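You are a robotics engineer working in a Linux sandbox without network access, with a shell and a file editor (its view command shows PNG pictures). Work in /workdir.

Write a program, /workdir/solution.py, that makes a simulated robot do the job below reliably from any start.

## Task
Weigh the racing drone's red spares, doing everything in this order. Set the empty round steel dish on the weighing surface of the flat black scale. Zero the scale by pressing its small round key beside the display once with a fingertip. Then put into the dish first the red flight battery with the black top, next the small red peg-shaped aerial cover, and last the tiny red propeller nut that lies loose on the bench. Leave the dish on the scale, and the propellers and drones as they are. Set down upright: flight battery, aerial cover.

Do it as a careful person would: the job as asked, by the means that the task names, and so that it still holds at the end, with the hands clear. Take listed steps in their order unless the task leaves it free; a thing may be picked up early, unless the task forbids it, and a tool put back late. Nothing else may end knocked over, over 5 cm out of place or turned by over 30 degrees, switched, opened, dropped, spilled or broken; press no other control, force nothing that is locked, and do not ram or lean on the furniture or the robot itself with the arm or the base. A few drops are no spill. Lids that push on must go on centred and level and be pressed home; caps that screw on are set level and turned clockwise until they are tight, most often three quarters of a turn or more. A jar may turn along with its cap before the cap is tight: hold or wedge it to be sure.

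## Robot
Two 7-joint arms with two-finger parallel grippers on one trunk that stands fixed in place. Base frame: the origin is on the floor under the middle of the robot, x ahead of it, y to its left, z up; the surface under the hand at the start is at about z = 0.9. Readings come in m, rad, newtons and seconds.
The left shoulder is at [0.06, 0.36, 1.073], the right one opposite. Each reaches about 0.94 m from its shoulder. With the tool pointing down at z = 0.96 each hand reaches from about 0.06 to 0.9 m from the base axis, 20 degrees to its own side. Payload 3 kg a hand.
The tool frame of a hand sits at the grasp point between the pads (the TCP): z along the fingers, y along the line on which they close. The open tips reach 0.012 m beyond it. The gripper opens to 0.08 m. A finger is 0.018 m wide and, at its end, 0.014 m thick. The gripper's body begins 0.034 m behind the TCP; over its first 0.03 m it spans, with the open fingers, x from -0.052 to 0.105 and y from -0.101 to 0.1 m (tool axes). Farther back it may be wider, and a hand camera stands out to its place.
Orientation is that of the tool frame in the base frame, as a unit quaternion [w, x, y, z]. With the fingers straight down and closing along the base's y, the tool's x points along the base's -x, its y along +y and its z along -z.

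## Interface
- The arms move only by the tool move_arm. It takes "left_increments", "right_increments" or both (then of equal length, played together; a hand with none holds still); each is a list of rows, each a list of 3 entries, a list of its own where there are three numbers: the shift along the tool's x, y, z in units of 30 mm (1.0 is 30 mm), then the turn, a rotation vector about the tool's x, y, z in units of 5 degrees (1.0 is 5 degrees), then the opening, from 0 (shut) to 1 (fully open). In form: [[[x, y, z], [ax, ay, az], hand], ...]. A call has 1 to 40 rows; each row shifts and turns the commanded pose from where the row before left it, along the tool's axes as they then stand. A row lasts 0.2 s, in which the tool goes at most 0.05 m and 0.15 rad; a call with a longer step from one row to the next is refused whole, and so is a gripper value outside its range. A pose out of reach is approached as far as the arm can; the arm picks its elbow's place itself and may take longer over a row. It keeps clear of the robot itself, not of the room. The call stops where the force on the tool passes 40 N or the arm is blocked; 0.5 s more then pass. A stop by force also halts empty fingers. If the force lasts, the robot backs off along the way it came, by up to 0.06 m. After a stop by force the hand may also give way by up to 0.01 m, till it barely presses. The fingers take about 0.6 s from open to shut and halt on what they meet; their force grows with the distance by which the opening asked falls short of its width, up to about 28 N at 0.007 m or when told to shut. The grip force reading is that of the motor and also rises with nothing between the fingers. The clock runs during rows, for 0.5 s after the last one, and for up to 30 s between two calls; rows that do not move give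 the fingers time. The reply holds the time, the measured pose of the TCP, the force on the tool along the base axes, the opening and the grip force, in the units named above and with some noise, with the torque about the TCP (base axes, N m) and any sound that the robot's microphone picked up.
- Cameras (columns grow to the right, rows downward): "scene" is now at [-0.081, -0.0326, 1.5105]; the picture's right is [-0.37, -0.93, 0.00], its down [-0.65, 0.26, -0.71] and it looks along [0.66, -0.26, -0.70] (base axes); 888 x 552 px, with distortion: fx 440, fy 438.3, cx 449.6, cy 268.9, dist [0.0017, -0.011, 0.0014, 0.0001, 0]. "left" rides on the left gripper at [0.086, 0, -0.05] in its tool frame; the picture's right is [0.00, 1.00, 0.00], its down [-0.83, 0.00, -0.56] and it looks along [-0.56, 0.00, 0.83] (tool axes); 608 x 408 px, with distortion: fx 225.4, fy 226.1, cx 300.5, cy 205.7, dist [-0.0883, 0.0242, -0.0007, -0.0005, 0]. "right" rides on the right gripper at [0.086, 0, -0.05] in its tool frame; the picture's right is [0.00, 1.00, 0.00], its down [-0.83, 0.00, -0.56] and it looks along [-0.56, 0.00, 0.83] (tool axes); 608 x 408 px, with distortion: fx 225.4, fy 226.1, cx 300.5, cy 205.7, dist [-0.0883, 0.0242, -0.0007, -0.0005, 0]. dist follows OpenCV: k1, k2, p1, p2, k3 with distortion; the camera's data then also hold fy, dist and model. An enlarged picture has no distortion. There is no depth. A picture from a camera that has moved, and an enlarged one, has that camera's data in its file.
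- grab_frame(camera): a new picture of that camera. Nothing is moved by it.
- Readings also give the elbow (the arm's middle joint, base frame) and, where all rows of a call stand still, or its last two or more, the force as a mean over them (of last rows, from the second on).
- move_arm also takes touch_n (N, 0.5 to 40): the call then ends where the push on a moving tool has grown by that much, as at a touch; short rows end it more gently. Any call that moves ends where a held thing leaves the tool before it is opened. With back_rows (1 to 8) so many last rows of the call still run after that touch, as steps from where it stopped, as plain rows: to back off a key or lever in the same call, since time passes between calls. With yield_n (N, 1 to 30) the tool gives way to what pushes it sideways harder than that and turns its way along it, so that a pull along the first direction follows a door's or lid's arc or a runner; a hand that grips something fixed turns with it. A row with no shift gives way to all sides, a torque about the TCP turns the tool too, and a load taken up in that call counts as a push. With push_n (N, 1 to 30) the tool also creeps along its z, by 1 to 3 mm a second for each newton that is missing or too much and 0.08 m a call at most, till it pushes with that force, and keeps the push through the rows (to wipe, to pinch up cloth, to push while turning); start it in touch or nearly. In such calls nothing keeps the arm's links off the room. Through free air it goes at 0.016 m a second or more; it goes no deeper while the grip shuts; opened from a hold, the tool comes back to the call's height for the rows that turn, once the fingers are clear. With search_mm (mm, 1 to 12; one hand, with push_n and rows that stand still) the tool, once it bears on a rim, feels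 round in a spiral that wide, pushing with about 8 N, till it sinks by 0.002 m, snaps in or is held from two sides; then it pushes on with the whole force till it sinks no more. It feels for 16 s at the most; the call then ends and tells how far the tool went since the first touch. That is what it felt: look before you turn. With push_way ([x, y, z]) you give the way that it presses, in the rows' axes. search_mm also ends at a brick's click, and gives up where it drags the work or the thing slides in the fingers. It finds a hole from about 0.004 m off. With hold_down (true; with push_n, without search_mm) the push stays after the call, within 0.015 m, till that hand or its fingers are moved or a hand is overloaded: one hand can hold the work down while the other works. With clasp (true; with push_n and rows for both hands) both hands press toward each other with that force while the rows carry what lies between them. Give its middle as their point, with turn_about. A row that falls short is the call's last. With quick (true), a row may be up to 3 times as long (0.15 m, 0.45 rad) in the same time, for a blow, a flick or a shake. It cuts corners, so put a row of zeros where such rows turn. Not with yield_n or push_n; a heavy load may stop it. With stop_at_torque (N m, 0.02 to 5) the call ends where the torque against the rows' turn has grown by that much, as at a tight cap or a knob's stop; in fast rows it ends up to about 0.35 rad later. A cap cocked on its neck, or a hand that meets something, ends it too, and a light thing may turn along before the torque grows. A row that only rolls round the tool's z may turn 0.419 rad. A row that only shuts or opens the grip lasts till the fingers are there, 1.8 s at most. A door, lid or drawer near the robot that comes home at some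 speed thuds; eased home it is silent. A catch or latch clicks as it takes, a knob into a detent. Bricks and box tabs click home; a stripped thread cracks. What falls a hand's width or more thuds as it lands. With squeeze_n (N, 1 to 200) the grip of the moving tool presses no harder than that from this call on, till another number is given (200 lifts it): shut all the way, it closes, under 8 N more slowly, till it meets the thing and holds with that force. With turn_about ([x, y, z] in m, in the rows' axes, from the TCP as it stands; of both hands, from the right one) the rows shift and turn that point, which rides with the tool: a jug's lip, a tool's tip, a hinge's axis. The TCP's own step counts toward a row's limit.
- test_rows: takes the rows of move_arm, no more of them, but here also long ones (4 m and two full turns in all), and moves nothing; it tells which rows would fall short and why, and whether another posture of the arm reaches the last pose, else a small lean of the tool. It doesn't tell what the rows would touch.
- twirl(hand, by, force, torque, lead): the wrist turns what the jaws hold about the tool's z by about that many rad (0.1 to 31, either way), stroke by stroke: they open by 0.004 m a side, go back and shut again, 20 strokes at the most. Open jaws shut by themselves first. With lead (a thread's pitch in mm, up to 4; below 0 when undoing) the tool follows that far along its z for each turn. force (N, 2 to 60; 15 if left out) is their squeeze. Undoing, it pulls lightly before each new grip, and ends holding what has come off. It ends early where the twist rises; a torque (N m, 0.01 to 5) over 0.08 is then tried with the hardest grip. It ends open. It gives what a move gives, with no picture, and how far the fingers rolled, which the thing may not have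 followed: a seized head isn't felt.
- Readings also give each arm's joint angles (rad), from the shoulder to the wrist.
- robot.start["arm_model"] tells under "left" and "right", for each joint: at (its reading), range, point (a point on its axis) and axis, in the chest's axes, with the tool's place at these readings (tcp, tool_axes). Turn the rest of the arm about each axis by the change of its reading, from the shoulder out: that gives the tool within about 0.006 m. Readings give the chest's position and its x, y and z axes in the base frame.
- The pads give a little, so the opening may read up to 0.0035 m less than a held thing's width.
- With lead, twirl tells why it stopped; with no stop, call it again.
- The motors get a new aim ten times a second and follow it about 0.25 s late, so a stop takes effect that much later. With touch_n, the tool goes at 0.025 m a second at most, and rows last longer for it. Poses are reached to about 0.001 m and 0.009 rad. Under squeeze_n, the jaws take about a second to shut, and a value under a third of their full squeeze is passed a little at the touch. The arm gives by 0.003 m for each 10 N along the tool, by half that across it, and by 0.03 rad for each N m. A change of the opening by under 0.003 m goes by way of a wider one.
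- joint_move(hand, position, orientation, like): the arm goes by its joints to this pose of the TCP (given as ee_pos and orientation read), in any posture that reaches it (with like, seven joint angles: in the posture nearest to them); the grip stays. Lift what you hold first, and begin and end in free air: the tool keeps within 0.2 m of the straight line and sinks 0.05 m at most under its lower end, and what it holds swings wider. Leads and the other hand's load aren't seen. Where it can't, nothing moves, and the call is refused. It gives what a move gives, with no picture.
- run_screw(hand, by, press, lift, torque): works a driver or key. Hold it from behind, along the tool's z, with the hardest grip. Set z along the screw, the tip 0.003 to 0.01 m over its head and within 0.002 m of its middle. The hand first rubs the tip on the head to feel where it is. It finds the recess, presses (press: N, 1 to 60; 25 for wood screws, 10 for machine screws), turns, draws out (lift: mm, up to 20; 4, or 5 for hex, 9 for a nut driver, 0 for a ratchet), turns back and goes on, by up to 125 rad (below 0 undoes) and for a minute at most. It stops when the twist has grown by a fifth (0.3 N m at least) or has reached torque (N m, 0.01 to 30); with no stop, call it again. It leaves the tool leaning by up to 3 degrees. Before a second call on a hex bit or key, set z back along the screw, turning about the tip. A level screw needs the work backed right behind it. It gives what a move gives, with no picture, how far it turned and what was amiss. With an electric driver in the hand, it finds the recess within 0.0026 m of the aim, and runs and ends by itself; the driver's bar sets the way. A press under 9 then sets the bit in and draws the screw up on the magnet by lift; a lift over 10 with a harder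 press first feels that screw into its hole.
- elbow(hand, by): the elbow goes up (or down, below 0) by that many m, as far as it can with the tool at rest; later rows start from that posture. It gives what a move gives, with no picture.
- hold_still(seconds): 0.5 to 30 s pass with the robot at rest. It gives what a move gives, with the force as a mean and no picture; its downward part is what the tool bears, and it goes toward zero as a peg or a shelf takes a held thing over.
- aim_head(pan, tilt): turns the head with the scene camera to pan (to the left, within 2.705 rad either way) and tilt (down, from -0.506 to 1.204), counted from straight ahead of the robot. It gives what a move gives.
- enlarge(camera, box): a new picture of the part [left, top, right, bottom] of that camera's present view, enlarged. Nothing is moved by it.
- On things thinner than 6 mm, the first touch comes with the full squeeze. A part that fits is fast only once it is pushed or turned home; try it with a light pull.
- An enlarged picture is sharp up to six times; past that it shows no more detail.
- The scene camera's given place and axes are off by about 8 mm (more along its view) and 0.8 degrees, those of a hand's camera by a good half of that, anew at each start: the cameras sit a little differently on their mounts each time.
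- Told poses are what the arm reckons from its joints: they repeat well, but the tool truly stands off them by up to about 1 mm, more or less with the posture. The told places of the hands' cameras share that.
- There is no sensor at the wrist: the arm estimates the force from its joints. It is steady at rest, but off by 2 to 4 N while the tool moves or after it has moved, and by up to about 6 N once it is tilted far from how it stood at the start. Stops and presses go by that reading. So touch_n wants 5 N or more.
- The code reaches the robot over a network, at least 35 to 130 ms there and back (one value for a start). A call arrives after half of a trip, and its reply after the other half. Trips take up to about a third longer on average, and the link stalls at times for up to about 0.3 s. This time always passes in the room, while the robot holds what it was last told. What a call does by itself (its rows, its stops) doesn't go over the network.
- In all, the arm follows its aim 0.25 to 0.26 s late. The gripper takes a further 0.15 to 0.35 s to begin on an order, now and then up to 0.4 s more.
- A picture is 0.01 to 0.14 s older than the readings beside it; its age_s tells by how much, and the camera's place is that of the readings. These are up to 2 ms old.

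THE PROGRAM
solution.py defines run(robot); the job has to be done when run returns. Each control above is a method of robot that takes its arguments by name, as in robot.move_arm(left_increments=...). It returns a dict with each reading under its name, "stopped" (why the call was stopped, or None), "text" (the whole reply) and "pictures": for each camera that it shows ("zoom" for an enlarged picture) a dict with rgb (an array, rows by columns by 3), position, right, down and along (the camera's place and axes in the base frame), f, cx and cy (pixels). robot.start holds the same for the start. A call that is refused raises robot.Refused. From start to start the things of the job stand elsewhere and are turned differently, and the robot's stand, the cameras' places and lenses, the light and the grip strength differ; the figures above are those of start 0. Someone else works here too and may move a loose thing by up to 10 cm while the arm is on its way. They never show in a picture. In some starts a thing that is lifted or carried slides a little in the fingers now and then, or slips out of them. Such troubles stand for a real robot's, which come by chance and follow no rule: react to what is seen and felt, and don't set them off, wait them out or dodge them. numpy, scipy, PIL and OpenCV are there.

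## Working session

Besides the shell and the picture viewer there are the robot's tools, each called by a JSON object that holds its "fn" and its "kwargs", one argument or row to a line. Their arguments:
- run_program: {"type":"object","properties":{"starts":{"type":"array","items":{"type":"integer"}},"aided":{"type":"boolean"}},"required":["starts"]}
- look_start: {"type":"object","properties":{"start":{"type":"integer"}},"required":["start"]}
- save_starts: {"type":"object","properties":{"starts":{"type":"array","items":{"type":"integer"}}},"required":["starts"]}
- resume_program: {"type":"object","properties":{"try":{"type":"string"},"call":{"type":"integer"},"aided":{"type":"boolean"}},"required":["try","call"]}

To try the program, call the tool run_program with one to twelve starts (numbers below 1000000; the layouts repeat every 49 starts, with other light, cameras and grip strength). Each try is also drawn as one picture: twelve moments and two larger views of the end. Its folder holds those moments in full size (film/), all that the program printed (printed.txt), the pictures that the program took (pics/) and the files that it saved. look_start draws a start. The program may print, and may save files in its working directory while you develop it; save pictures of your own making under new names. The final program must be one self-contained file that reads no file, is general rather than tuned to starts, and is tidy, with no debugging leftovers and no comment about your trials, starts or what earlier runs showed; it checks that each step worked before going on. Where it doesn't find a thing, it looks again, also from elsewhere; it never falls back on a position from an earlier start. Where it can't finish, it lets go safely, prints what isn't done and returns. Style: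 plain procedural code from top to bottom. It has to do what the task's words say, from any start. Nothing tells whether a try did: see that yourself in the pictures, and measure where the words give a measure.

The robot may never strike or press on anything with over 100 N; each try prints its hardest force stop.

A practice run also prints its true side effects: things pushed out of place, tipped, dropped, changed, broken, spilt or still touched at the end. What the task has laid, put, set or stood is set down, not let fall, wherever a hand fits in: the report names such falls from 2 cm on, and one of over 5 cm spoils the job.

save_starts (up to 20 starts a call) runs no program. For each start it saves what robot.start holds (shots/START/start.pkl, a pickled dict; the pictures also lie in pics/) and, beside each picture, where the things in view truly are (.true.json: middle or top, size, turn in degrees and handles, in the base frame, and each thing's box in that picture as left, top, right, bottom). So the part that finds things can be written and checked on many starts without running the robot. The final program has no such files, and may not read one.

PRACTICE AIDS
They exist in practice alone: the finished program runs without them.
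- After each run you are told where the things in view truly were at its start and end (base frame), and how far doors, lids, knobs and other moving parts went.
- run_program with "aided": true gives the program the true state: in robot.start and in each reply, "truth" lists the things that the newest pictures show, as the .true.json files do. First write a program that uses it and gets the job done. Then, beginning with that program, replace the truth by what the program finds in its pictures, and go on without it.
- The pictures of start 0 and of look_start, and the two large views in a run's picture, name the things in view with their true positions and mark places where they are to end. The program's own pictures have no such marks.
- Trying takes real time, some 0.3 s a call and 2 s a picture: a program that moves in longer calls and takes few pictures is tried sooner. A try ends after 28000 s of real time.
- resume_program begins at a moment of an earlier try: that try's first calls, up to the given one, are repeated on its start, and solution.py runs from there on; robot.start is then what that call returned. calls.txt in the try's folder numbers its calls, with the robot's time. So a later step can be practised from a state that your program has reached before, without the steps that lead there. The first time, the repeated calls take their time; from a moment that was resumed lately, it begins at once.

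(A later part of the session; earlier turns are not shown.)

{"fn": "run_program", "kwargs": {
  "starts": [1008,1009,1010,1011,1012,1013,1014,1015,1016,1017]
}}

```text
start 1008: the program ran to its end; ended at 341 s after 225 calls; force stops 0; side effects: none; picture: runs/051_start1008/film.png
truly, at the start (base frame, m): steel parts dish middle [0.378, -0.19, 0.921], turned 83.0 degrees; kitchen scale pan top [0.382, 0.06, 0.918], turned 90.0 degrees; kitchen scale tare button middle [0.474, 0.109, 0.919], slid to -0.0 (shut 0.0, open 0.002); flight battery middle [0.604, -0.22, 0.939], turned 148.0 degrees; dish top [0.378, -0.19, 0.914], turned 83.0 degrees; aerial cover middle [0.877, 0.024, 0.914], turned -90.0 degrees; propeller nut middle [0.427, -0.076, 0.903], turned -90.0 degrees; propeller nut middle [0.471, 0.202, 1.072], turned -90.0 degrees; research drone rear right motor middle [0.471, 0.202, 1.054], turned to -0.0 degrees (shut 0.0, open 360.0); propeller nut middle [0.339, -0.342, 0.993], turned -90.0 degrees; large anticlockwise propeller middle [0.322, -0.353, 0.986], turned -150.0 degrees; propeller nut middle [0.549, -0.325, 0.993], turned -90.0 degrees; survey drone front right motor middle [0.339, -0.342, 0.976], turned to 0.0 degrees (shut 0.0, open 360.0); large clockwise propeller middle [0.567, -0.333, 0.986], turned -22.0 degrees; survey drone front left motor middle [0.549, -0.325, 0.976], turned to 0.0 degrees (shut 0.0, open 360.0); propeller nut middle [0.705, 0.302, 1.07], turned -90.0 degrees
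truly, at the end (base frame, m): steel parts dish middle [0.385, 0.06, 0.939], turned 104.0 degrees; kitchen scale pan top [0.382, 0.06, 0.918], turned 90.0 degrees; kitchen scale tare button middle [0.474, 0.109, 0.919], slid to -0.0 (shut 0.0, open 0.002); flight battery middle [0.362, 0.079, 0.971], turned -170.0 degrees; dish top [0.385, 0.06, 0.932], turned 104.0 degrees; aerial cover middle [0.415, 0.043, 0.946], turned 80.0 degrees; propeller nut middle [0.374, 0.025, 0.935], turned -91.0 degrees; propeller nut middle [0.43, 0.512, 1.072], turned -90.0 degrees; research drone front left motor middle [0.43, 0.512, 1.054], turned to -0.0 degrees (shut 0.0, open 360.0); usb plug middle [0.348, 0.452, 1.019], turned -122.0 degrees; usb plug middle [0.325, 0.436, 1.017], turned -122.0 degrees; research drone rear left motor middle [0.595, 0.422, 1.054], turned to -0.0 degrees (shut 0.0, open 360.0); propeller nut middle [0.3, 0.283, 1.072], turned -90.0 degrees; usb plug middle [0.312, 0.419, 1.016], turned -122.0 degrees; research drone middle [0.448, 0.357, 1.032], turned -90.0 degrees; research drone front right motor middle [0.3, 0.283, 1.054], turned to -0.0 degrees (shut 0.0, open 360.0)
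truly, parts that move: kitchen scale tare button slides from 0 (shut) to 2 (open) mm: -0 at the start, -0 to 1.5 on the way, -0 at the end; research drone rear right motor turns from 0 (shut) to 360 (open) degrees: -0 at the start, -0 to -0 on the way, -0 at the end; survey drone front right motor turns from 0 (shut) to 360 (open) degrees: 0 at the start, 0 to 0 on the way, 0 at the end; survey drone front left motor turns from 0 (shut) to 360 (open) degrees: 0 at the start, 0 to 0 on the way, 0 at the end; research drone front left motor turns from 0 (shut) to 360 (open) degrees: -0 at the start, -0 to -0 on the way, -0 at the end; research drone rear left motor turns from 0 (shut) to 360 (open) degrees: -0 at the start, -0 to -0 on the way, -0 at the end; research drone front right motor turns from 0 (shut) to 360 (open) degrees: -0 at the start, -0 to -0 on the way, -0 at the end; second research drone front right motor turns from 0 (shut) to 360 (open) degrees: -0 at the start, -0 to -0 on the way, -0 at the end

start 1009: the program ran to its end; ended at 333 s after 207 calls; force stops 0; side effects: none; picture: runs/051_start1009/film.png
truly, at the start (base frame, m): steel parts dish middle [0.37, -0.22, 0.921], turned -90.0 degrees; kitchen scale pan top [0.332, 0.06, 0.918], turned 90.0 degrees; kitchen scale tare button middle [0.424, 0.109, 0.919], slid to -0.0 (shut 0.0, open 0.002); flight battery middle [0.498, -0.233, 0.939], turned -1.0 degrees; dish top [0.37, -0.22, 0.914], turned -90.0 degrees; aerial cover middle [0.827, 0.024, 0.914], turned -90.0 degrees; propeller nut middle [0.382, -0.102, 0.903], turned 7.0 degrees; propeller nut middle [0.417, 0.199, 1.072], turned -91.0 degrees; research drone rear right motor middle [0.417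, 0.199, 1.054], turned to -0.0 degrees (shut 0.0, open 360.0); propeller nut middle [0.655, 0.302, 1.07], turned -90.0 degrees; propeller nut middle [0.499, -0.325, 0.993], turned -90.0 degrees; second research drone front right motor middle [0.655, 0.302, 1.052], turned to -0.0 degrees (shut 0.0, open 360.0); large clockwise propeller middle [0.517, -0.333, 0.986], turned -22.0 degrees; survey drone front left motor middle [0.499, -0.325, 0.976], turned to 0.0 degrees (shut 0.0, open 360.0); propeller nut middle [0.813, -0.208, 0.936], turned -90.0 degrees; sensor frame middle [0.715, -0.593, 0.953], turned -90.0 degrees
truly, at the end (base frame, m): steel parts dish middle [0.328, 0.055, 0.939], turned -68.0 degrees; kitchen scale pan top [0.332, 0.06, 0.918], turned 90.0 degrees; kitchen scale tare button middle [0.424, 0.109, 0.919], slid to -0.0 (shut 0.0, open 0.002); flight battery middle [0.297, 0.073, 0.971], turned 43.0 degrees; dish top [0.328, 0.055, 0.932], turned -68.0 degrees; aerial cover middle [0.359, 0.037, 0.946], turned 20.0 degrees; propeller nut middle [0.329, 0.018, 0.935], turned -13.0 degrees; propeller nut middle [0.383, 0.51, 1.072], turned -91.0 degrees; research drone front left motor middle [0.383, 0.51, 1.054], turned to 0.0 degrees (shut 0.0, open 360.0); propeller nut middle [0.545, 0.416, 1.072], turned -91.0 degrees; research drone rear left motor middle [0.545, 0.416, 1.054], turned to 0.0 degrees (shut 0.0, open 360.0); usb plug middle [0.299, 0.452, 1.019], turned -123.0 degrees; research drone middle [0.397, 0.354, 1.032], turned -91.0 degrees; usb cable middle [0.317, 0.473, 1.004]; usb plug middle [0.276, 0.436, 1.017], turned -123.0 degrees; usb plug middle [0.262, 0.42, 1.016], turned -123.0 degrees
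truly, parts that move: kitchen scale tare button slides from 0 (shut) to 2 (open) mm: -0 at the start, -0 to 1.4 on the way, -0 at the end; research drone rear right motor turns from 0 (shut) to 360 (open) degrees: -0 at the start, -0 to -0 on the way, -0 at the end; second research drone front right motor turns from 0 (shut) to 360 (open) degrees: -0 at the start, -0 to -0 on the way, -0 at the end; survey drone front left motor turns from 0 (shut) to 360 (open) degrees: 0 at the start, 0 to 0 on the way, 0 at the end; research drone front left motor turns from 0 (shut) to 360 (open) degrees: 0 at the start, 0 to 0 on the way, 0 at the end; research drone rear left motor turns from 0 (shut) to 360 (open) degrees: 0 at the start, 0 to 0 on the way, 0 at the end; research drone front right motor turns from 0 (shut) to 360 (open) degrees: -0 at the start, -0 to -0 on the way, -0 at the end; far racing drone front left motor turns from 0 (shut) to 360 (open) degrees: -0 at the start, -0 to -0 on the way, -0 at the end

start 1010: the program ran to its end; ended at 347 s after 221 calls; force stops 0; side effects: none; picture: runs/051_start1010/film.png
truly, at the start (base frame, m): steel parts dish middle [0.313, -0.206, 0.921], turned -98.0 degrees; kitchen scale pan top [0.332, 0.06, 0.918], turned 90.0 degrees; kitchen scale tare button middle [0.424, 0.109, 0.919], slid to -0.0 (shut 0.0, open 0.002); flight battery middle [0.554, -0.181, 0.939], turned -86.0 degrees; dish top [0.313, -0.206, 0.914], turned -98.0 degrees; aerial cover middle [0.827, 0.024, 0.914], turned -90.0 degrees; propeller nut middle [0.377, -0.076, 0.903], turned -90.0 degrees; propeller nut middle [0.423, 0.201, 1.072], turned -90.0 degrees; research drone rear right motor middle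 [0.423, 0.201, 1.054], turned to -0.0 degrees (shut 0.0, open 360.0); kitchen scale middle [0.35, 0.06, 0.909], turned 90.0 degrees; propeller nut middle [0.499, -0.325, 0.993], turned -90.0 degrees; large clockwise propeller middle [0.517, -0.333, 0.986], turned -22.0 degrees; propeller nut middle [0.252, 0.283, 1.072], turned -90.0 degrees; survey drone front left motor middle [0.499, -0.325, 0.976], turned to 0.0 degrees (shut 0.0, open 360.0); research drone front right motor middle [0.252, 0.283, 1.054], turned to 0.0 degrees (shut 0.0, open 360.0); propeller nut middle [0.813, -0.208, 0.936], turned -90.0 degrees
truly, at the end (base frame, m): steel parts dish middle [0.335, 0.059, 0.939], turned -45.0 degrees; kitchen scale pan top [0.332, 0.06, 0.918], turned 90.0 degrees; kitchen scale tare button middle [0.424, 0.109, 0.919], slid to -0.0 (shut 0.0, open 0.002); flight battery middle [0.311, 0.076, 0.971], turned -50.0 degrees; dish top [0.335, 0.059, 0.932], turned -45.0 degrees; aerial cover middle [0.361, 0.086, 0.946], turned 130.0 degrees; propeller nut middle [0.345, 0.024, 0.935], turned -93.0 degrees; propeller nut middle [0.383, 0.512, 1.072], turned -90.0 degrees; research drone front left motor middle [0.383, 0.512, 1.054], turned to 0.0 degrees (shut 0.0, open 360.0); propeller nut middle [0.547, 0.421, 1.072], turned -90.0 degrees; research drone rear left motor middle [0.547, 0.421, 1.054], turned to -0.0 degrees (shut 0.0, open 360.0); usb plug middle [0.3, 0.452, 1.019], turned -122.0 degrees; research drone middle [0.4, 0.357, 1.032], turned -90.0 degrees; usb cable middle [0.318, 0.473, 1.004]; usb plug middle [0.277, 0.436, 1.017], turned -122.0 degrees; propeller nut middle [0.252, 0.283, 1.072], turned -90.0 degrees
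truly, parts that move: kitchen scale tare button slides from 0 (shut) to 2 (open) mm: -0 at the start, -0 to 1.4 on the way, -0 at the end; research drone rear right motor turns from 0 (shut) to 360 (open) degrees: -0 at the start, -0 to -0 on the way, -0 at the end; survey drone front left motor turns from 0 (shut) to 360 (open) degrees: 0 at the start, 0 to 0 on the way, 0 at the end; research drone front right motor turns from 0 (shut) to 360 (open) degrees: 0 at the start, 0 to 0 on the way, 0 at the end; research drone front left motor turns from 0 (shut) to 360 (open) degrees: 0 at the start, 0 to 0 on the way, 0 at the end; research drone rear left motor turns from 0 (shut) to 360 (open) degrees: -0 at the start, -0 to -0 on the way, -0 at the end; second research drone front right motor turns from 0 (shut) to 360 (open) degrees: -0 at the start, -0 to -0 on the way, -0 at the end; far racing drone front left motor turns from 0 (shut) to 360 (open) degrees: -0 at the start, -0 to -0 on the way, -0 at the end

start 1011: the program ran to its end; ended at 479 s after 285 calls; force stops 0; side effects: none; picture: runs/051_start1011/film.png
truly, at the start (base frame, m): steel parts dish middle [0.363, -0.205, 0.921], turned -180.0 degrees; kitchen scale pan top [0.332, 0.06, 0.918], turned 90.0 degrees; kitchen scale tare button middle [0.424, 0.109, 0.919], slid to -0.0 (shut 0.0, open 0.002); flight battery middle [0.506, -0.18, 0.939], turned -51.0 degrees; dish top [0.363, -0.205, 0.914], turned -180.0 degrees; aerial cover middle [0.827, 0.024, 0.914], turned -90.0 degrees; propeller nut middle [0.377, -0.076, 0.903], turned -90.0 degrees; propeller nut middle [0.419, 0.201, 1.072], turned -91.0 degrees; propeller nut middle [0.655, 0.302, 1.07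], turned -90.0 degrees; research drone rear right motor middle [0.419, 0.201, 1.054], turned to -0.0 degrees (shut 0.0, open 360.0); second research drone front right motor middle [0.655, 0.302, 1.052], turned to -0.0 degrees (shut 0.0, open 360.0); propeller nut middle [0.499, -0.325, 0.993], turned -90.0 degrees; large clockwise propeller middle [0.517, -0.333, 0.986], turned -22.0 degrees; survey drone front left motor middle [0.499, -0.325, 0.976], turned to 0.0 degrees (shut 0.0, open 360.0); propeller nut middle [0.813, -0.208, 0.936], turned -90.0 degrees; sensor frame middle [0.715, -0.593, 0.953], turned -90.0 degrees
truly, at the end (base frame, m): steel parts dish middle [0.333, 0.063, 0.939], turned -148.0 degrees; kitchen scale pan top [0.332, 0.06, 0.918], turned 90.0 degrees; kitchen scale tare button middle [0.424, 0.109, 0.919], slid to -0.0 (shut 0.0, open 0.002); flight battery middle [0.309, 0.089, 0.971], turned -9.0 degrees; dish top [0.333, 0.063, 0.932], turned -148.0 degrees; aerial cover middle [0.363, 0.073, 0.946], turned 139.0 degrees; propeller nut middle [0.321, 0.028, 0.936], turned -134.0 degrees; propeller nut middle [0.382, 0.512, 1.072], turned -91.0 degrees; research drone front left motor middle [0.382, 0.512, 1.054], turned to -0.0 degrees (shut 0.0, open 360.0); propeller nut middle [0.545, 0.42, 1.072], turned -91.0 degrees; research drone rear left motor middle [0.545, 0.42, 1.054], turned to 0.0 degrees (shut 0.0, open 360.0); usb plug middle [0.298, 0.453, 1.019], turned -123.0 degrees; research drone middle [0.398, 0.356, 1.032], turned -91.0 degrees; usb cable middle [0.317, 0.474, 1.004]; usb plug middle [0.276, 0.437, 1.017], turned -122.0 degrees; propeller nut middle [0.249, 0.284, 1.072], turned -91.0 degrees
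truly, parts that move: kitchen scale tare button slides from 0 (shut) to 2 (open) mm: -0 at the start, -0 to 1.5 on the way, -0 at the end; research drone rear right motor turns from 0 (shut) to 360 (open) degrees: -0 at the start, -0 to -0 on the way, -0 at the end; second research drone front right motor turns from 0 (shut) to 360 (open) degrees: -0 at the start, -0 to -0 on the way, -0 at the end; survey drone front left motor turns from 0 (shut) to 360 (open) degrees: 0 at the start, 0 to 0 on the way, 0 at the end; research drone front left motor turns from 0 (shut) to 360 (open) degrees: -0 at the start, -0 to -0 on the way, -0 at the end; research drone rear left motor turns from 0 (shut) to 360 (open) degrees: 0 at the start, 0 to 0 on the way, 0 at the end; research drone front right motor turns from 0 (shut) to 360 (open) degrees: -0 at the start, -0 to -0 on the way, -0 at the end; far racing drone front left motor turns from 0 (shut) to 360 (open) degrees: -0 at the start, -0 to -0 on the way, -0 at the end
The nut slipped from the fingers.

start 1012: the program ran to its end; ended at 353 s after 218 calls; force stops 0; side effects: none; picture: runs/051_start1012/film.png
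truly, at the start (base frame, m): steel parts dish middle [0.42, -0.22, 0.921], turned -90.0 degrees; kitchen scale pan top [0.382, 0.06, 0.918], turned 90.0 degrees; kitchen scale tare button middle [0.474, 0.109, 0.919], slid to -0.0 (shut 0.0, open 0.002); flight battery middle [0.556, -0.21, 0.939], turned -43.0 degrees; dish top [0.42, -0.22, 0.914], turned -90.0 degrees; aerial cover middle [0.877, 0.024, 0.914], turned -90.0 degrees; propeller nut middle [0.427, -0.076, 0.903], turned -90.0 degrees; propeller nut middle [0.471, 0.202, 1.072], turned -90.0 degrees; research drone rear right motor middle [0.471, 0.202, 1.054], turned to -0.0 degrees (shut 0.0, open 360.0); propeller nut middle [0.549, -0.325, 0.993], turned -90.0 degrees; large clockwise propeller middle [0.567, -0.333, 0.986], turned -22.0 degrees; survey drone front left motor middle [0.549, -0.325, 0.976], turned to 0.0 degrees (shut 0.0, open 360.0); propeller nut middle [0.339, -0.342, 0.993], turned -90.0 degrees; large anticlockwise propeller middle [0.322, -0.353, 0.986], turned -150.0 degrees; survey drone middle [0.461, -0.478, 1.004], turned -90.0 degrees; survey drone front right motor middle [0.339, -0.342, 0.976], turned to 0.0 degrees (shut 0.0, open 360.0)
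truly, at the end (base frame, m): steel parts dish middle [0.383, 0.058, 0.939], turned -54.0 degrees; kitchen scale pan top [0.382, 0.06, 0.918], turned 90.0 degrees; kitchen scale tare button middle [0.474, 0.109, 0.919], slid to -0.0 (shut 0.0, open 0.002); flight battery middle [0.362, 0.086, 0.971], turned -3.0 degrees; dish top [0.383, 0.058, 0.932], turned -54.0 degrees; aerial cover middle [0.414, 0.042, 0.946], turned 41.0 degrees; propeller nut middle [0.383, 0.021, 0.935], turned -139.0 degrees; propeller nut middle [0.43, 0.512, 1.072], turned -90.0 degrees; research drone front left motor middle [0.43, 0.512, 1.054], turned to -0.0 degrees (shut 0.0, open 360.0); usb plug middle [0.348, 0.452, 1.019], turned -122.0 degrees; research drone rear left motor middle [0.595, 0.422, 1.054], turned to -0.0 degrees (shut 0.0, open 360.0); usb plug middle [0.325, 0.436, 1.017], turned -122.0 degrees; propeller nut middle [0.3, 0.283, 1.072], turned -90.0 degrees; usb plug middle [0.312, 0.419, 1.016], turned -122.0 degrees; research drone middle [0.448, 0.357, 1.032], turned -90.0 degrees; research drone front right motor middle [0.3, 0.283, 1.054], turned to -0.0 degrees (shut 0.0, open 360.0)
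truly, parts that move: kitchen scale tare button slides from 0 (shut) to 2 (open) mm: -0 at the start, -0 to 1.5 on the way, -0 at the end; research drone rear right motor turns from 0 (shut) to 360 (open) degrees: -0 at the start, -0 to -0 on the way, -0 at the end; survey drone front left motor turns from 0 (shut) to 360 (open) degrees: 0 at the start, 0 to 0 on the way, 0 at the end; survey drone front right motor turns from 0 (shut) to 360 (open) degrees: 0 at the start, 0 to 0 on the way, 0 at the end; research drone rear left motor turns from 0 (shut) to 360 (open) degrees: -0 at the start, -0 to -0 on the way, -0 at the end; research drone front right motor turns from 0 (shut) to 360 (open) degrees: -0 at the start, -0 to -0 on the way, -0 at the end; research drone front left motor turns from 0 (shut) to 360 (open) degrees: -0 at the start, -0 to -0 on the way, -0 at the end; second research drone front right motor turns from 0 (shut) to 360 (open) degrees: -0 at the start, -0 to -0 on the way, -0 at the end

start 1013: the program ran to its end; ended at 366 s after 224 calls; force stops 0; side effects: none; picture: runs/051_start1013/film.png
truly, at the start (base frame, m): steel parts dish middle [0.37, -0.22, 0.921], turned -90.0 degrees; kitchen scale pan top [0.332, 0.06, 0.918], turned 90.0 degrees; kitchen scale tare button middle [0.424, 0.109, 0.919], slid to -0.0 (shut 0.0, open 0.002); flight battery middle [0.544, -0.242, 0.939], turned -86.0 degrees; dish top [0.37, -0.22, 0.914], turned -90.0 degrees; aerial cover middle [0.827, 0.024, 0.914], turned -90.0 degrees; propeller nut middle [0.377, -0.076, 0.903], turned -90.0 degrees; propeller nut middle [0.422, 0.202, 1.072], turned -91.0 degrees; research drone rear right motor middle [0.422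, 0.202, 1.054], turned to -0.0 degrees (shut 0.0, open 360.0); propeller nut middle [0.499, -0.325, 0.993], turned -90.0 degrees; large clockwise propeller middle [0.517, -0.333, 0.986], turned -22.0 degrees; survey drone front left motor middle [0.499, -0.325, 0.976], turned to 0.0 degrees (shut 0.0, open 360.0); propeller nut middle [0.813, -0.208, 0.936], turned -90.0 degrees; sensor frame middle [0.715, -0.593, 0.953], turned -90.0 degrees; propeller nut middle [0.637, -0.159, 0.936], turned -90.0 degrees; far racing drone rear right motor middle [0.813, -0.208, 0.919], turned to -0.0 degrees (shut 0.0, open 360.0)
truly, at the end (base frame, m): steel parts dish middle [0.332, 0.06, 0.939], turned -29.0 degrees; kitchen scale pan top [0.332, 0.06, 0.918], turned 90.0 degrees; kitchen scale tare button middle [0.424, 0.109, 0.919], slid to -0.0 (shut 0.0, open 0.002); flight battery middle [0.305, 0.075, 0.971], turned -41.0 degrees; dish top [0.332, 0.06, 0.932], turned -29.0 degrees; aerial cover middle [0.367, 0.05, 0.946], turned 49.0 degrees; propeller nut middle [0.342, 0.022, 0.935], turned -149.0 degrees; propeller nut middle [0.386, 0.513, 1.072], turned -91.0 degrees; research drone front left motor middle [0.386, 0.513, 1.054], turned to 0.0 degrees (shut 0.0, open 360.0); propeller nut middle [0.549, 0.421, 1.072], turned -91.0 degrees; research drone rear left motor middle [0.549, 0.421, 1.054], turned to 0.0 degrees (shut 0.0, open 360.0); usb plug middle [0.302, 0.454, 1.019], turned -123.0 degrees; research drone middle [0.402, 0.358, 1.032], turned -91.0 degrees; usb plug middle [0.28, 0.439, 1.017], turned -123.0 degrees; propeller nut middle [0.252, 0.286, 1.072], turned -91.0 degrees; usb plug middle [0.266, 0.422, 1.016], turned -123.0 degrees
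truly, parts that move: kitchen scale tare button slides from 0 (shut) to 2 (open) mm: -0 at the start, -0 to 1.5 on the way, -0 at the end; research drone rear right motor turns from 0 (shut) to 360 (open) degrees: -0 at the start, -0 to -0 on the way, -0 at the end; survey drone front left motor turns from 0 (shut) to 360 (open) degrees: 0 at the start, 0 to 0 on the way, 0 at the end; far racing drone rear right motor turns from 0 (shut) to 360 (open) degrees: -0 at the start, -0 to -0 on the way, -0 at the end; research drone front left motor turns from 0 (shut) to 360 (open) degrees: 0 at the start, 0 to 0 on the way, 0 at the end; research drone rear left motor turns from 0 (shut) to 360 (open) degrees: 0 at the start, 0 to 0 on the way, 0 at the end; research drone front right motor turns from 0 (shut) to 360 (open) degrees: -0 at the start, -0 to -0 on the way, -0 at the end; second research drone front right motor turns from 0 (shut) to 360 (open) degrees: -0 at the start, -0 to -0 on the way, -0 at the end

start 1014: the program ran to its end; ended at 332 s after 204 calls; force stops 0; side effects: none; picture: runs/051_start1014/film.png
truly, at the start (base frame, m): steel parts dish middle [0.387, -0.263, 0.921], turned 88.0 degrees; kitchen scale pan top [0.332, 0.01, 0.918], turned 90.0 degrees; kitchen scale tare button middle [0.424, 0.059, 0.919], slid to -0.0 (shut 0.0, open 0.002); flight battery middle [0.504, -0.262, 0.939], turned -18.0 degrees; dish top [0.387, -0.263, 0.914], turned 88.0 degrees; aerial cover middle [0.827, -0.026, 0.914], turned -90.0 degrees; propeller nut middle [0.377, -0.126, 0.903], turned -90.0 degrees; propeller nut middle [0.421, 0.152, 1.072], turned -90.0 degrees; research drone rear right motor middle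 [0.421, 0.152, 1.054], turned to -0.0 degrees (shut 0.0, open 360.0); propeller nut middle [0.499, -0.375, 0.993], turned -90.0 degrees; large clockwise propeller middle [0.517, -0.383, 0.986], turned -22.0 degrees; survey drone front left motor middle [0.499, -0.375, 0.976], turned to 0.0 degrees (shut 0.0, open 360.0); propeller nut middle [0.813, -0.258, 0.936], turned -90.0 degrees; propeller nut middle [0.655, 0.252, 1.07], turned -90.0 degrees; propeller nut middle [0.637, -0.209, 0.936], turned -90.0 degrees; second research drone front right motor middle [0.655, 0.252, 1.052], turned to -0.0 degrees (shut 0.0, open 360.0)
truly, at the end (base frame, m): steel parts dish middle [0.335, 0.011, 0.939], turned 124.0 degrees; kitchen scale pan top [0.332, 0.01, 0.918], turned 90.0 degrees; kitchen scale tare button middle [0.424, 0.059, 0.919], slid to -0.0 (shut 0.0, open 0.002); flight battery middle [0.308, 0.035, 0.971], turned 35.0 degrees; dish top [0.335, 0.011, 0.932], turned 124.0 degrees; aerial cover middle [0.362, -0.005, 0.946], turned 38.0 degrees; propeller nut middle [0.332, -0.027, 0.935], turned -81.0 degrees; propeller nut middle [0.38, 0.462, 1.072], turned -90.0 degrees; research drone front left motor middle [0.38, 0.462, 1.054], turned to -0.0 degrees (shut 0.0, open 360.0); propeller nut middle [0.545, 0.372, 1.072], turned -90.0 degrees; research drone rear left motor middle [0.545, 0.372, 1.054], turned to 0.0 degrees (shut 0.0, open 360.0); usb plug middle [0.298, 0.402, 1.019], turned -122.0 degrees; usb cable middle [0.316, 0.423, 1.004]; usb plug middle [0.275, 0.386, 1.017], turned -122.0 degrees; propeller nut middle [0.499, -0.375, 0.993], turned -90.0 degrees; research drone middle [0.398, 0.307, 1.032], turned -90.0 degrees
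truly, parts that move: kitchen scale tare button slides from 0 (shut) to 2 (open) mm: -0 at the start, -0 to 1.5 on the way, -0 at the end; research drone rear right motor turns from 0 (shut) to 360 (open) degrees: -0 at the start, -0 to -0 on the way, -0 at the end; survey drone front left motor turns from 0 (shut) to 360 (open) degrees: 0 at the start, 0 to 0 on the way, 0 at the end; second research drone front right motor turns from 0 (shut) to 360 (open) degrees: -0 at the start, -0 to -0 on the way, -0 at the end; far racing drone rear right motor turns from 0 (shut) to 360 (open) degrees: -0 at the start, -0 to -0 on the way, -0 at the end; far racing drone front right motor turns from 0 (shut) to 360 (open) degrees: -0 at the start, -0 to -0 on the way, -0 at the end; research drone rear left motor turns from 0 (shut) to 360 (open) degrees: 0 at the start, 0 to 0 on the way, 0 at the end; research drone front left motor turns from 0 (shut) to 360 (open) degrees: -0 at the start, -0 to -0 on the way, -0 at the end

start 1015: the program ran to its end; ended at 353 s after 228 calls; force stops 0; side effects: none; picture: runs/051_start1015/film.png
truly, at the start (base frame, m): steel parts dish middle [0.47, -0.27, 0.921], turned -90.0 degrees; kitchen scale pan top [0.432, 0.01, 0.918], turned 90.0 degrees; kitchen scale tare button middle [0.524, 0.059, 0.919], slid to -0.0 (shut 0.0, open 0.002); flight battery middle [0.665, -0.256, 0.939], turned 167.0 degrees; dish top [0.47, -0.27, 0.914], turned -90.0 degrees; aerial cover middle [0.927, -0.026, 0.914], turned -90.0 degrees; propeller nut middle [0.477, -0.126, 0.903], turned -90.0 degrees; propeller nut middle [0.521, 0.152, 1.072], turned -90.0 degrees; research drone rear right motor middle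 [0.521, 0.152, 1.054], turned to -0.0 degrees (shut 0.0, open 360.0); propeller nut middle [0.599, -0.375, 0.993], turned -90.0 degrees; large clockwise propeller middle [0.617, -0.383, 0.986], turned -22.0 degrees; survey drone front left motor middle [0.599, -0.375, 0.976], turned to 0.0 degrees (shut 0.0, open 360.0); propeller nut middle [0.755, 0.252, 1.07], turned -90.0 degrees; propeller nut middle [0.389, -0.392, 0.993], turned -90.0 degrees; propeller nut middle [0.35, 0.233, 1.072], turned -90.0 degrees; large anticlockwise propeller middle [0.372, -0.403, 0.986], turned -150.0 degrees
truly, at the end (base frame, m): steel parts dish middle [0.429, 0.008, 0.939], turned -63.0 degrees; kitchen scale pan top [0.432, 0.01, 0.918], turned 90.0 degrees; kitchen scale tare button middle [0.524, 0.059, 0.919], slid to -0.0 (shut 0.0, open 0.002); flight battery middle [0.403, 0.021, 0.971], turned -149.0 degrees; dish top [0.429, 0.008, 0.932], turned -63.0 degrees; aerial cover middle [0.46, -0.009, 0.946], turned -141.0 degrees; propeller nut middle [0.42, -0.028, 0.935], turned -79.0 degrees; propeller nut middle [0.48, 0.462, 1.072], turned -90.0 degrees; research drone front left motor middle [0.48, 0.462, 1.054], turned to -0.0 degrees (shut 0.0, open 360.0); usb plug middle [0.398, 0.402, 1.019], turned -122.0 degrees; usb plug middle [0.375, 0.386, 1.017], turned -122.0 degrees; usb plug middle [0.362, 0.369, 1.016], turned -122.0 degrees; usb cable middle [0.359, 0.409, 0.997]; propeller nut middle [0.389, -0.392, 0.993], turned -90.0 degrees; propeller nut middle [0.35, 0.233, 1.072], turned -90.0 degrees; large anticlockwise propeller middle [0.372, -0.403, 0.986], turned -150.0 degrees
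truly, parts that move: kitchen scale tare button slides from 0 (shut) to 2 (open) mm: -0 at the start, -0 to 1.6 on the way, -0 at the end; research drone rear right motor turns from 0 (shut) to 360 (open) degrees: -0 at the start, -0 to -0 on the way, -0 at the end; survey drone front left motor turns from 0 (shut) to 360 (open) degrees: 0 at the start, 0 to 0 on the way, 0 at the end; research drone front left motor turns from 0 (shut) to 360 (open) degrees: -0 at the start, -0 to -0 on the way, -0 at the end; survey drone front right motor turns from 0 (shut) to 360 (open) degrees: 0 at the start, 0 to 0 on the way, 0 at the end; research drone front right motor turns from 0 (shut) to 360 (open) degrees: -0 at the start, -0 to -0 on the way, -0 at the end; research drone rear left motor turns from 0 (shut) to 360 (open) degrees: -0 at the start, -0 to -0 on the way, -0 at the end; second research drone front right motor turns from 0 (shut) to 360 (open) degrees: -0 at the start, -0 to -0 on the way, -0 at the end

start 1016: the program ran to its end; ended at 331 s after 223 calls; force stops 0; side effects: none; picture: runs/051_start1016/film.png
truly, at the start (base frame, m): steel parts dish middle [0.42, -0.22, 0.921], turned -90.0 degrees; kitchen scale pan top [0.382, 0.06, 0.918], turned 90.0 degrees; kitchen scale tare button middle [0.474, 0.108, 0.919], slid to -0.0 (shut 0.0, open 0.002); flight battery middle [0.565, -0.217, 0.939], turned -120.0 degrees; dish top [0.42, -0.22, 0.914], turned -90.0 degrees; aerial cover middle [0.877, 0.023, 0.914], turned -90.0 degrees; propeller nut middle [0.427, -0.076, 0.903], turned -90.0 degrees; propeller nut middle [0.471, 0.201, 1.072], turned -90.0 degrees; research drone rear right motor middle [0.471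, 0.201, 1.054], turned to -0.0 degrees (shut 0.0, open 360.0); propeller nut middle [0.548, -0.325, 0.993], turned -90.0 degrees; large clockwise propeller middle [0.566, -0.333, 0.986], turned -22.0 degrees; propeller nut middle [0.705, 0.302, 1.07], turned -90.0 degrees; survey drone front left motor middle [0.548, -0.325, 0.976], turned to 0.0 degrees (shut 0.0, open 360.0); survey drone middle [0.461, -0.479, 1.004], turned -90.0 degrees; second research drone front right motor middle [0.705, 0.302, 1.052], turned to -0.0 degrees (shut 0.0, open 360.0); propeller nut middle [0.339, -0.343, 0.993], turned -90.0 degrees
truly, at the end (base frame, m): steel parts dish middle [0.386, 0.064, 0.939], turned -47.0 degrees; kitchen scale pan top [0.382, 0.06, 0.918], turned 90.0 degrees; kitchen scale tare button middle [0.474, 0.108, 0.919], slid to -0.0 (shut 0.0, open 0.002); flight battery middle [0.367, 0.086, 0.971], turned -83.0 degrees; dish top [0.386, 0.064, 0.932], turned -47.0 degrees; aerial cover middle [0.418, 0.048, 0.946], turned 80.0 degrees; propeller nut middle [0.385, 0.028, 0.935], turned -80.0 degrees; propeller nut middle [0.43, 0.512, 1.072], turned -90.0 degrees; research drone front left motor middle [0.43, 0.512, 1.054], turned to -0.0 degrees (shut 0.0, open 360.0); usb plug middle [0.348, 0.452, 1.019], turned -122.0 degrees; usb plug middle [0.325, 0.436, 1.017], turned -122.0 degrees; research drone rear left motor middle [0.595, 0.422, 1.054], turned to -0.0 degrees (shut 0.0, open 360.0); propeller nut middle [0.3, 0.283, 1.072], turned -90.0 degrees; usb plug middle [0.312, 0.419, 1.016], turned -122.0 degrees; research drone middle [0.449, 0.357, 1.032], turned -90.0 degrees; research drone front right motor middle [0.3, 0.283, 1.054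], turned to -0.0 degrees (shut 0.0, open 360.0)
truly, parts that move: kitchen scale tare button slides from 0 (shut) to 2 (open) mm: -0 at the start, -0 to 1.5 on the way, -0 at the end; research drone rear right motor turns from 0 (shut) to 360 (open) degrees: -0 at the start, -0 to -0 on the way, -0 at the end; survey drone front left motor turns from 0 (shut) to 360 (open) degrees: 0 at the start, 0 to 0 on the way, 0 at the end; second research drone front right motor turns from 0 (shut) to 360 (open) degrees: -0 at the start, -0 to -0 on the way, -0 at the end; survey drone front right motor turns from 0 (shut) to 360 (open) degrees: 0 at the start, 0 to 0 on the way, 0 at the end; research drone front left motor turns from 0 (shut) to 360 (open) degrees: -0 at the start, -0 to -0 on the way, -0 at the end; research drone rear left motor turns from 0 (shut) to 360 (open) degrees: -0 at the start, -0 to -0 on the way, -0 at the end; research drone front right motor turns from 0 (shut) to 360 (open) degrees: -0 at the start, -0 to -0 on the way, -0 at the end

start 1017: the program ran to its end; ended at 422 s after 257 calls; force stops 0; side effects: none; picture: runs/051_start1017/film.png
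truly, at the start (base frame, m): steel parts dish middle [0.416, -0.131, 0.921], turned 85.0 degrees; kitchen scale pan top [0.432, 0.11, 0.918], turned 90.0 degrees; kitchen scale tare button middle [0.524, 0.159, 0.919], slid to -0.0 (shut 0.0, open 0.002); flight battery middle [0.643, -0.186, 0.939], turned -32.0 degrees; dish top [0.416, -0.131, 0.914], turned 85.0 degrees; aerial cover middle [0.927, 0.074, 0.914], turned -90.0 degrees; propeller nut middle [0.477, -0.026, 0.903], turned -90.0 degrees; propeller nut middle [0.599, -0.275, 0.993], turned -90.0 degrees; propeller nut middle [0.521, 0.252, 1.072], turned -90.0 degrees; large clockwise propeller middle [0.617, -0.283, 0.986], turned -22.0 degrees; survey drone front left motor middle [0.599, -0.275, 0.976], turned to 0.0 degrees (shut 0.0, open 360.0); research drone rear right motor middle [0.521, 0.252, 1.054], turned to -0.0 degrees (shut 0.0, open 360.0); survey drone middle [0.511, -0.428, 1.004], turned -90.0 degrees; propeller nut middle [0.389, -0.292, 0.993], turned -90.0 degrees; large anticlockwise propeller middle [0.372, -0.303, 0.986], turned -150.0 degrees; survey drone front right motor middle [0.389, -0.292, 0.976], turned to 0.0 degrees (shut 0.0, open 360.0)
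truly, at the end (base frame, m): steel parts dish middle [0.436, 0.114, 0.939], turned 104.0 degrees; kitchen scale pan top [0.432, 0.11, 0.918], turned 90.0 degrees; flight battery middle [0.412, 0.14, 0.971], turned 11.0 degrees; dish top [0.436, 0.114, 0.932], turned 104.0 degrees; aerial cover middle [0.452, 0.084, 0.946], turned -45.0 degrees; propeller nut middle [0.472, 0.125, 0.935], turned 6.0 degrees; propeller nut middle [0.48, 0.562, 1.072], turned -90.0 degrees; propeller nut middle [0.35, 0.333, 1.072], turned -90.0 degrees; research drone front left motor middle [0.48, 0.562, 1.054], turned to -0.0 degrees (shut 0.0, open 360.0); research drone front right motor middle [0.35, 0.333, 1.054], turned to -0.0 degrees (shut 0.0, open 360.0); usb plug middle [0.398, 0.502, 1.019], turned -122.0 degrees; usb plug middle [0.375, 0.486, 1.017], turned -122.0 degrees; usb plug middle [0.362, 0.469, 1.016], turned -122.0 degrees; usb cable middle [0.337, 0.445, 1.006]; research drone middle [0.498, 0.407, 1.032], turned -90.0 degrees; propeller nut middle [0.521, 0.252, 1.072], turned -90.0 degrees
truly, parts that move: kitchen scale tare button slides from 0 (shut) to 2 (open) mm: -0 at the start, -0 to 1.4 on the way, -0 at the end; survey drone front left motor turns from 0 (shut) to 360 (open) degrees: 0 at the start, 0 to 0 on the way, 0 at the end; research drone rear right motor turns from 0 (shut) to 360 (open) degrees: -0 at the start, -0 to -0 on the way, -0 at the end; survey drone front right motor turns from 0 (shut) to 360 (open) degrees: 0 at the start, 0 to 0 on the way, 0 at the end; research drone front left motor turns from 0 (shut) to 360 (open) degrees: -0 at the start, -0 to -0 on the way, -0 at the end; research drone front right motor turns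 from 0 (shut) to 360 (open) degrees: -0 at the start, -0 to -0 on the way, -0 at the end; research drone rear left motor turns from 0 (shut) to 360 (open) degrees: -0 at the start, -0 to -0 on the way, -0 at the end; second research drone front right motor turns from 0 (shut) to 360 (open) degrees: -0 at the start, -0 to -0 on the way, -0 at the end
```

```bash
cd /workdir && cmp solution.py tmp/final_051.py && echo same && wc -l solution.py && ls runs | tail -12 && ls runs/051_start1011 && cat runs/051_start1011/printed.txt | tail -30
```

```text
same
1588 solution.py
050_start12
050_start25
051_start1008
051_start1009
051_start1010
051_start1011
051_start1012
051_start1013
051_start1014
051_start1015
051_start1016
051_start1017
calls.txt
film
film.png
pics
printed.txt
solution.py
The nut slipped from the fingers.
```

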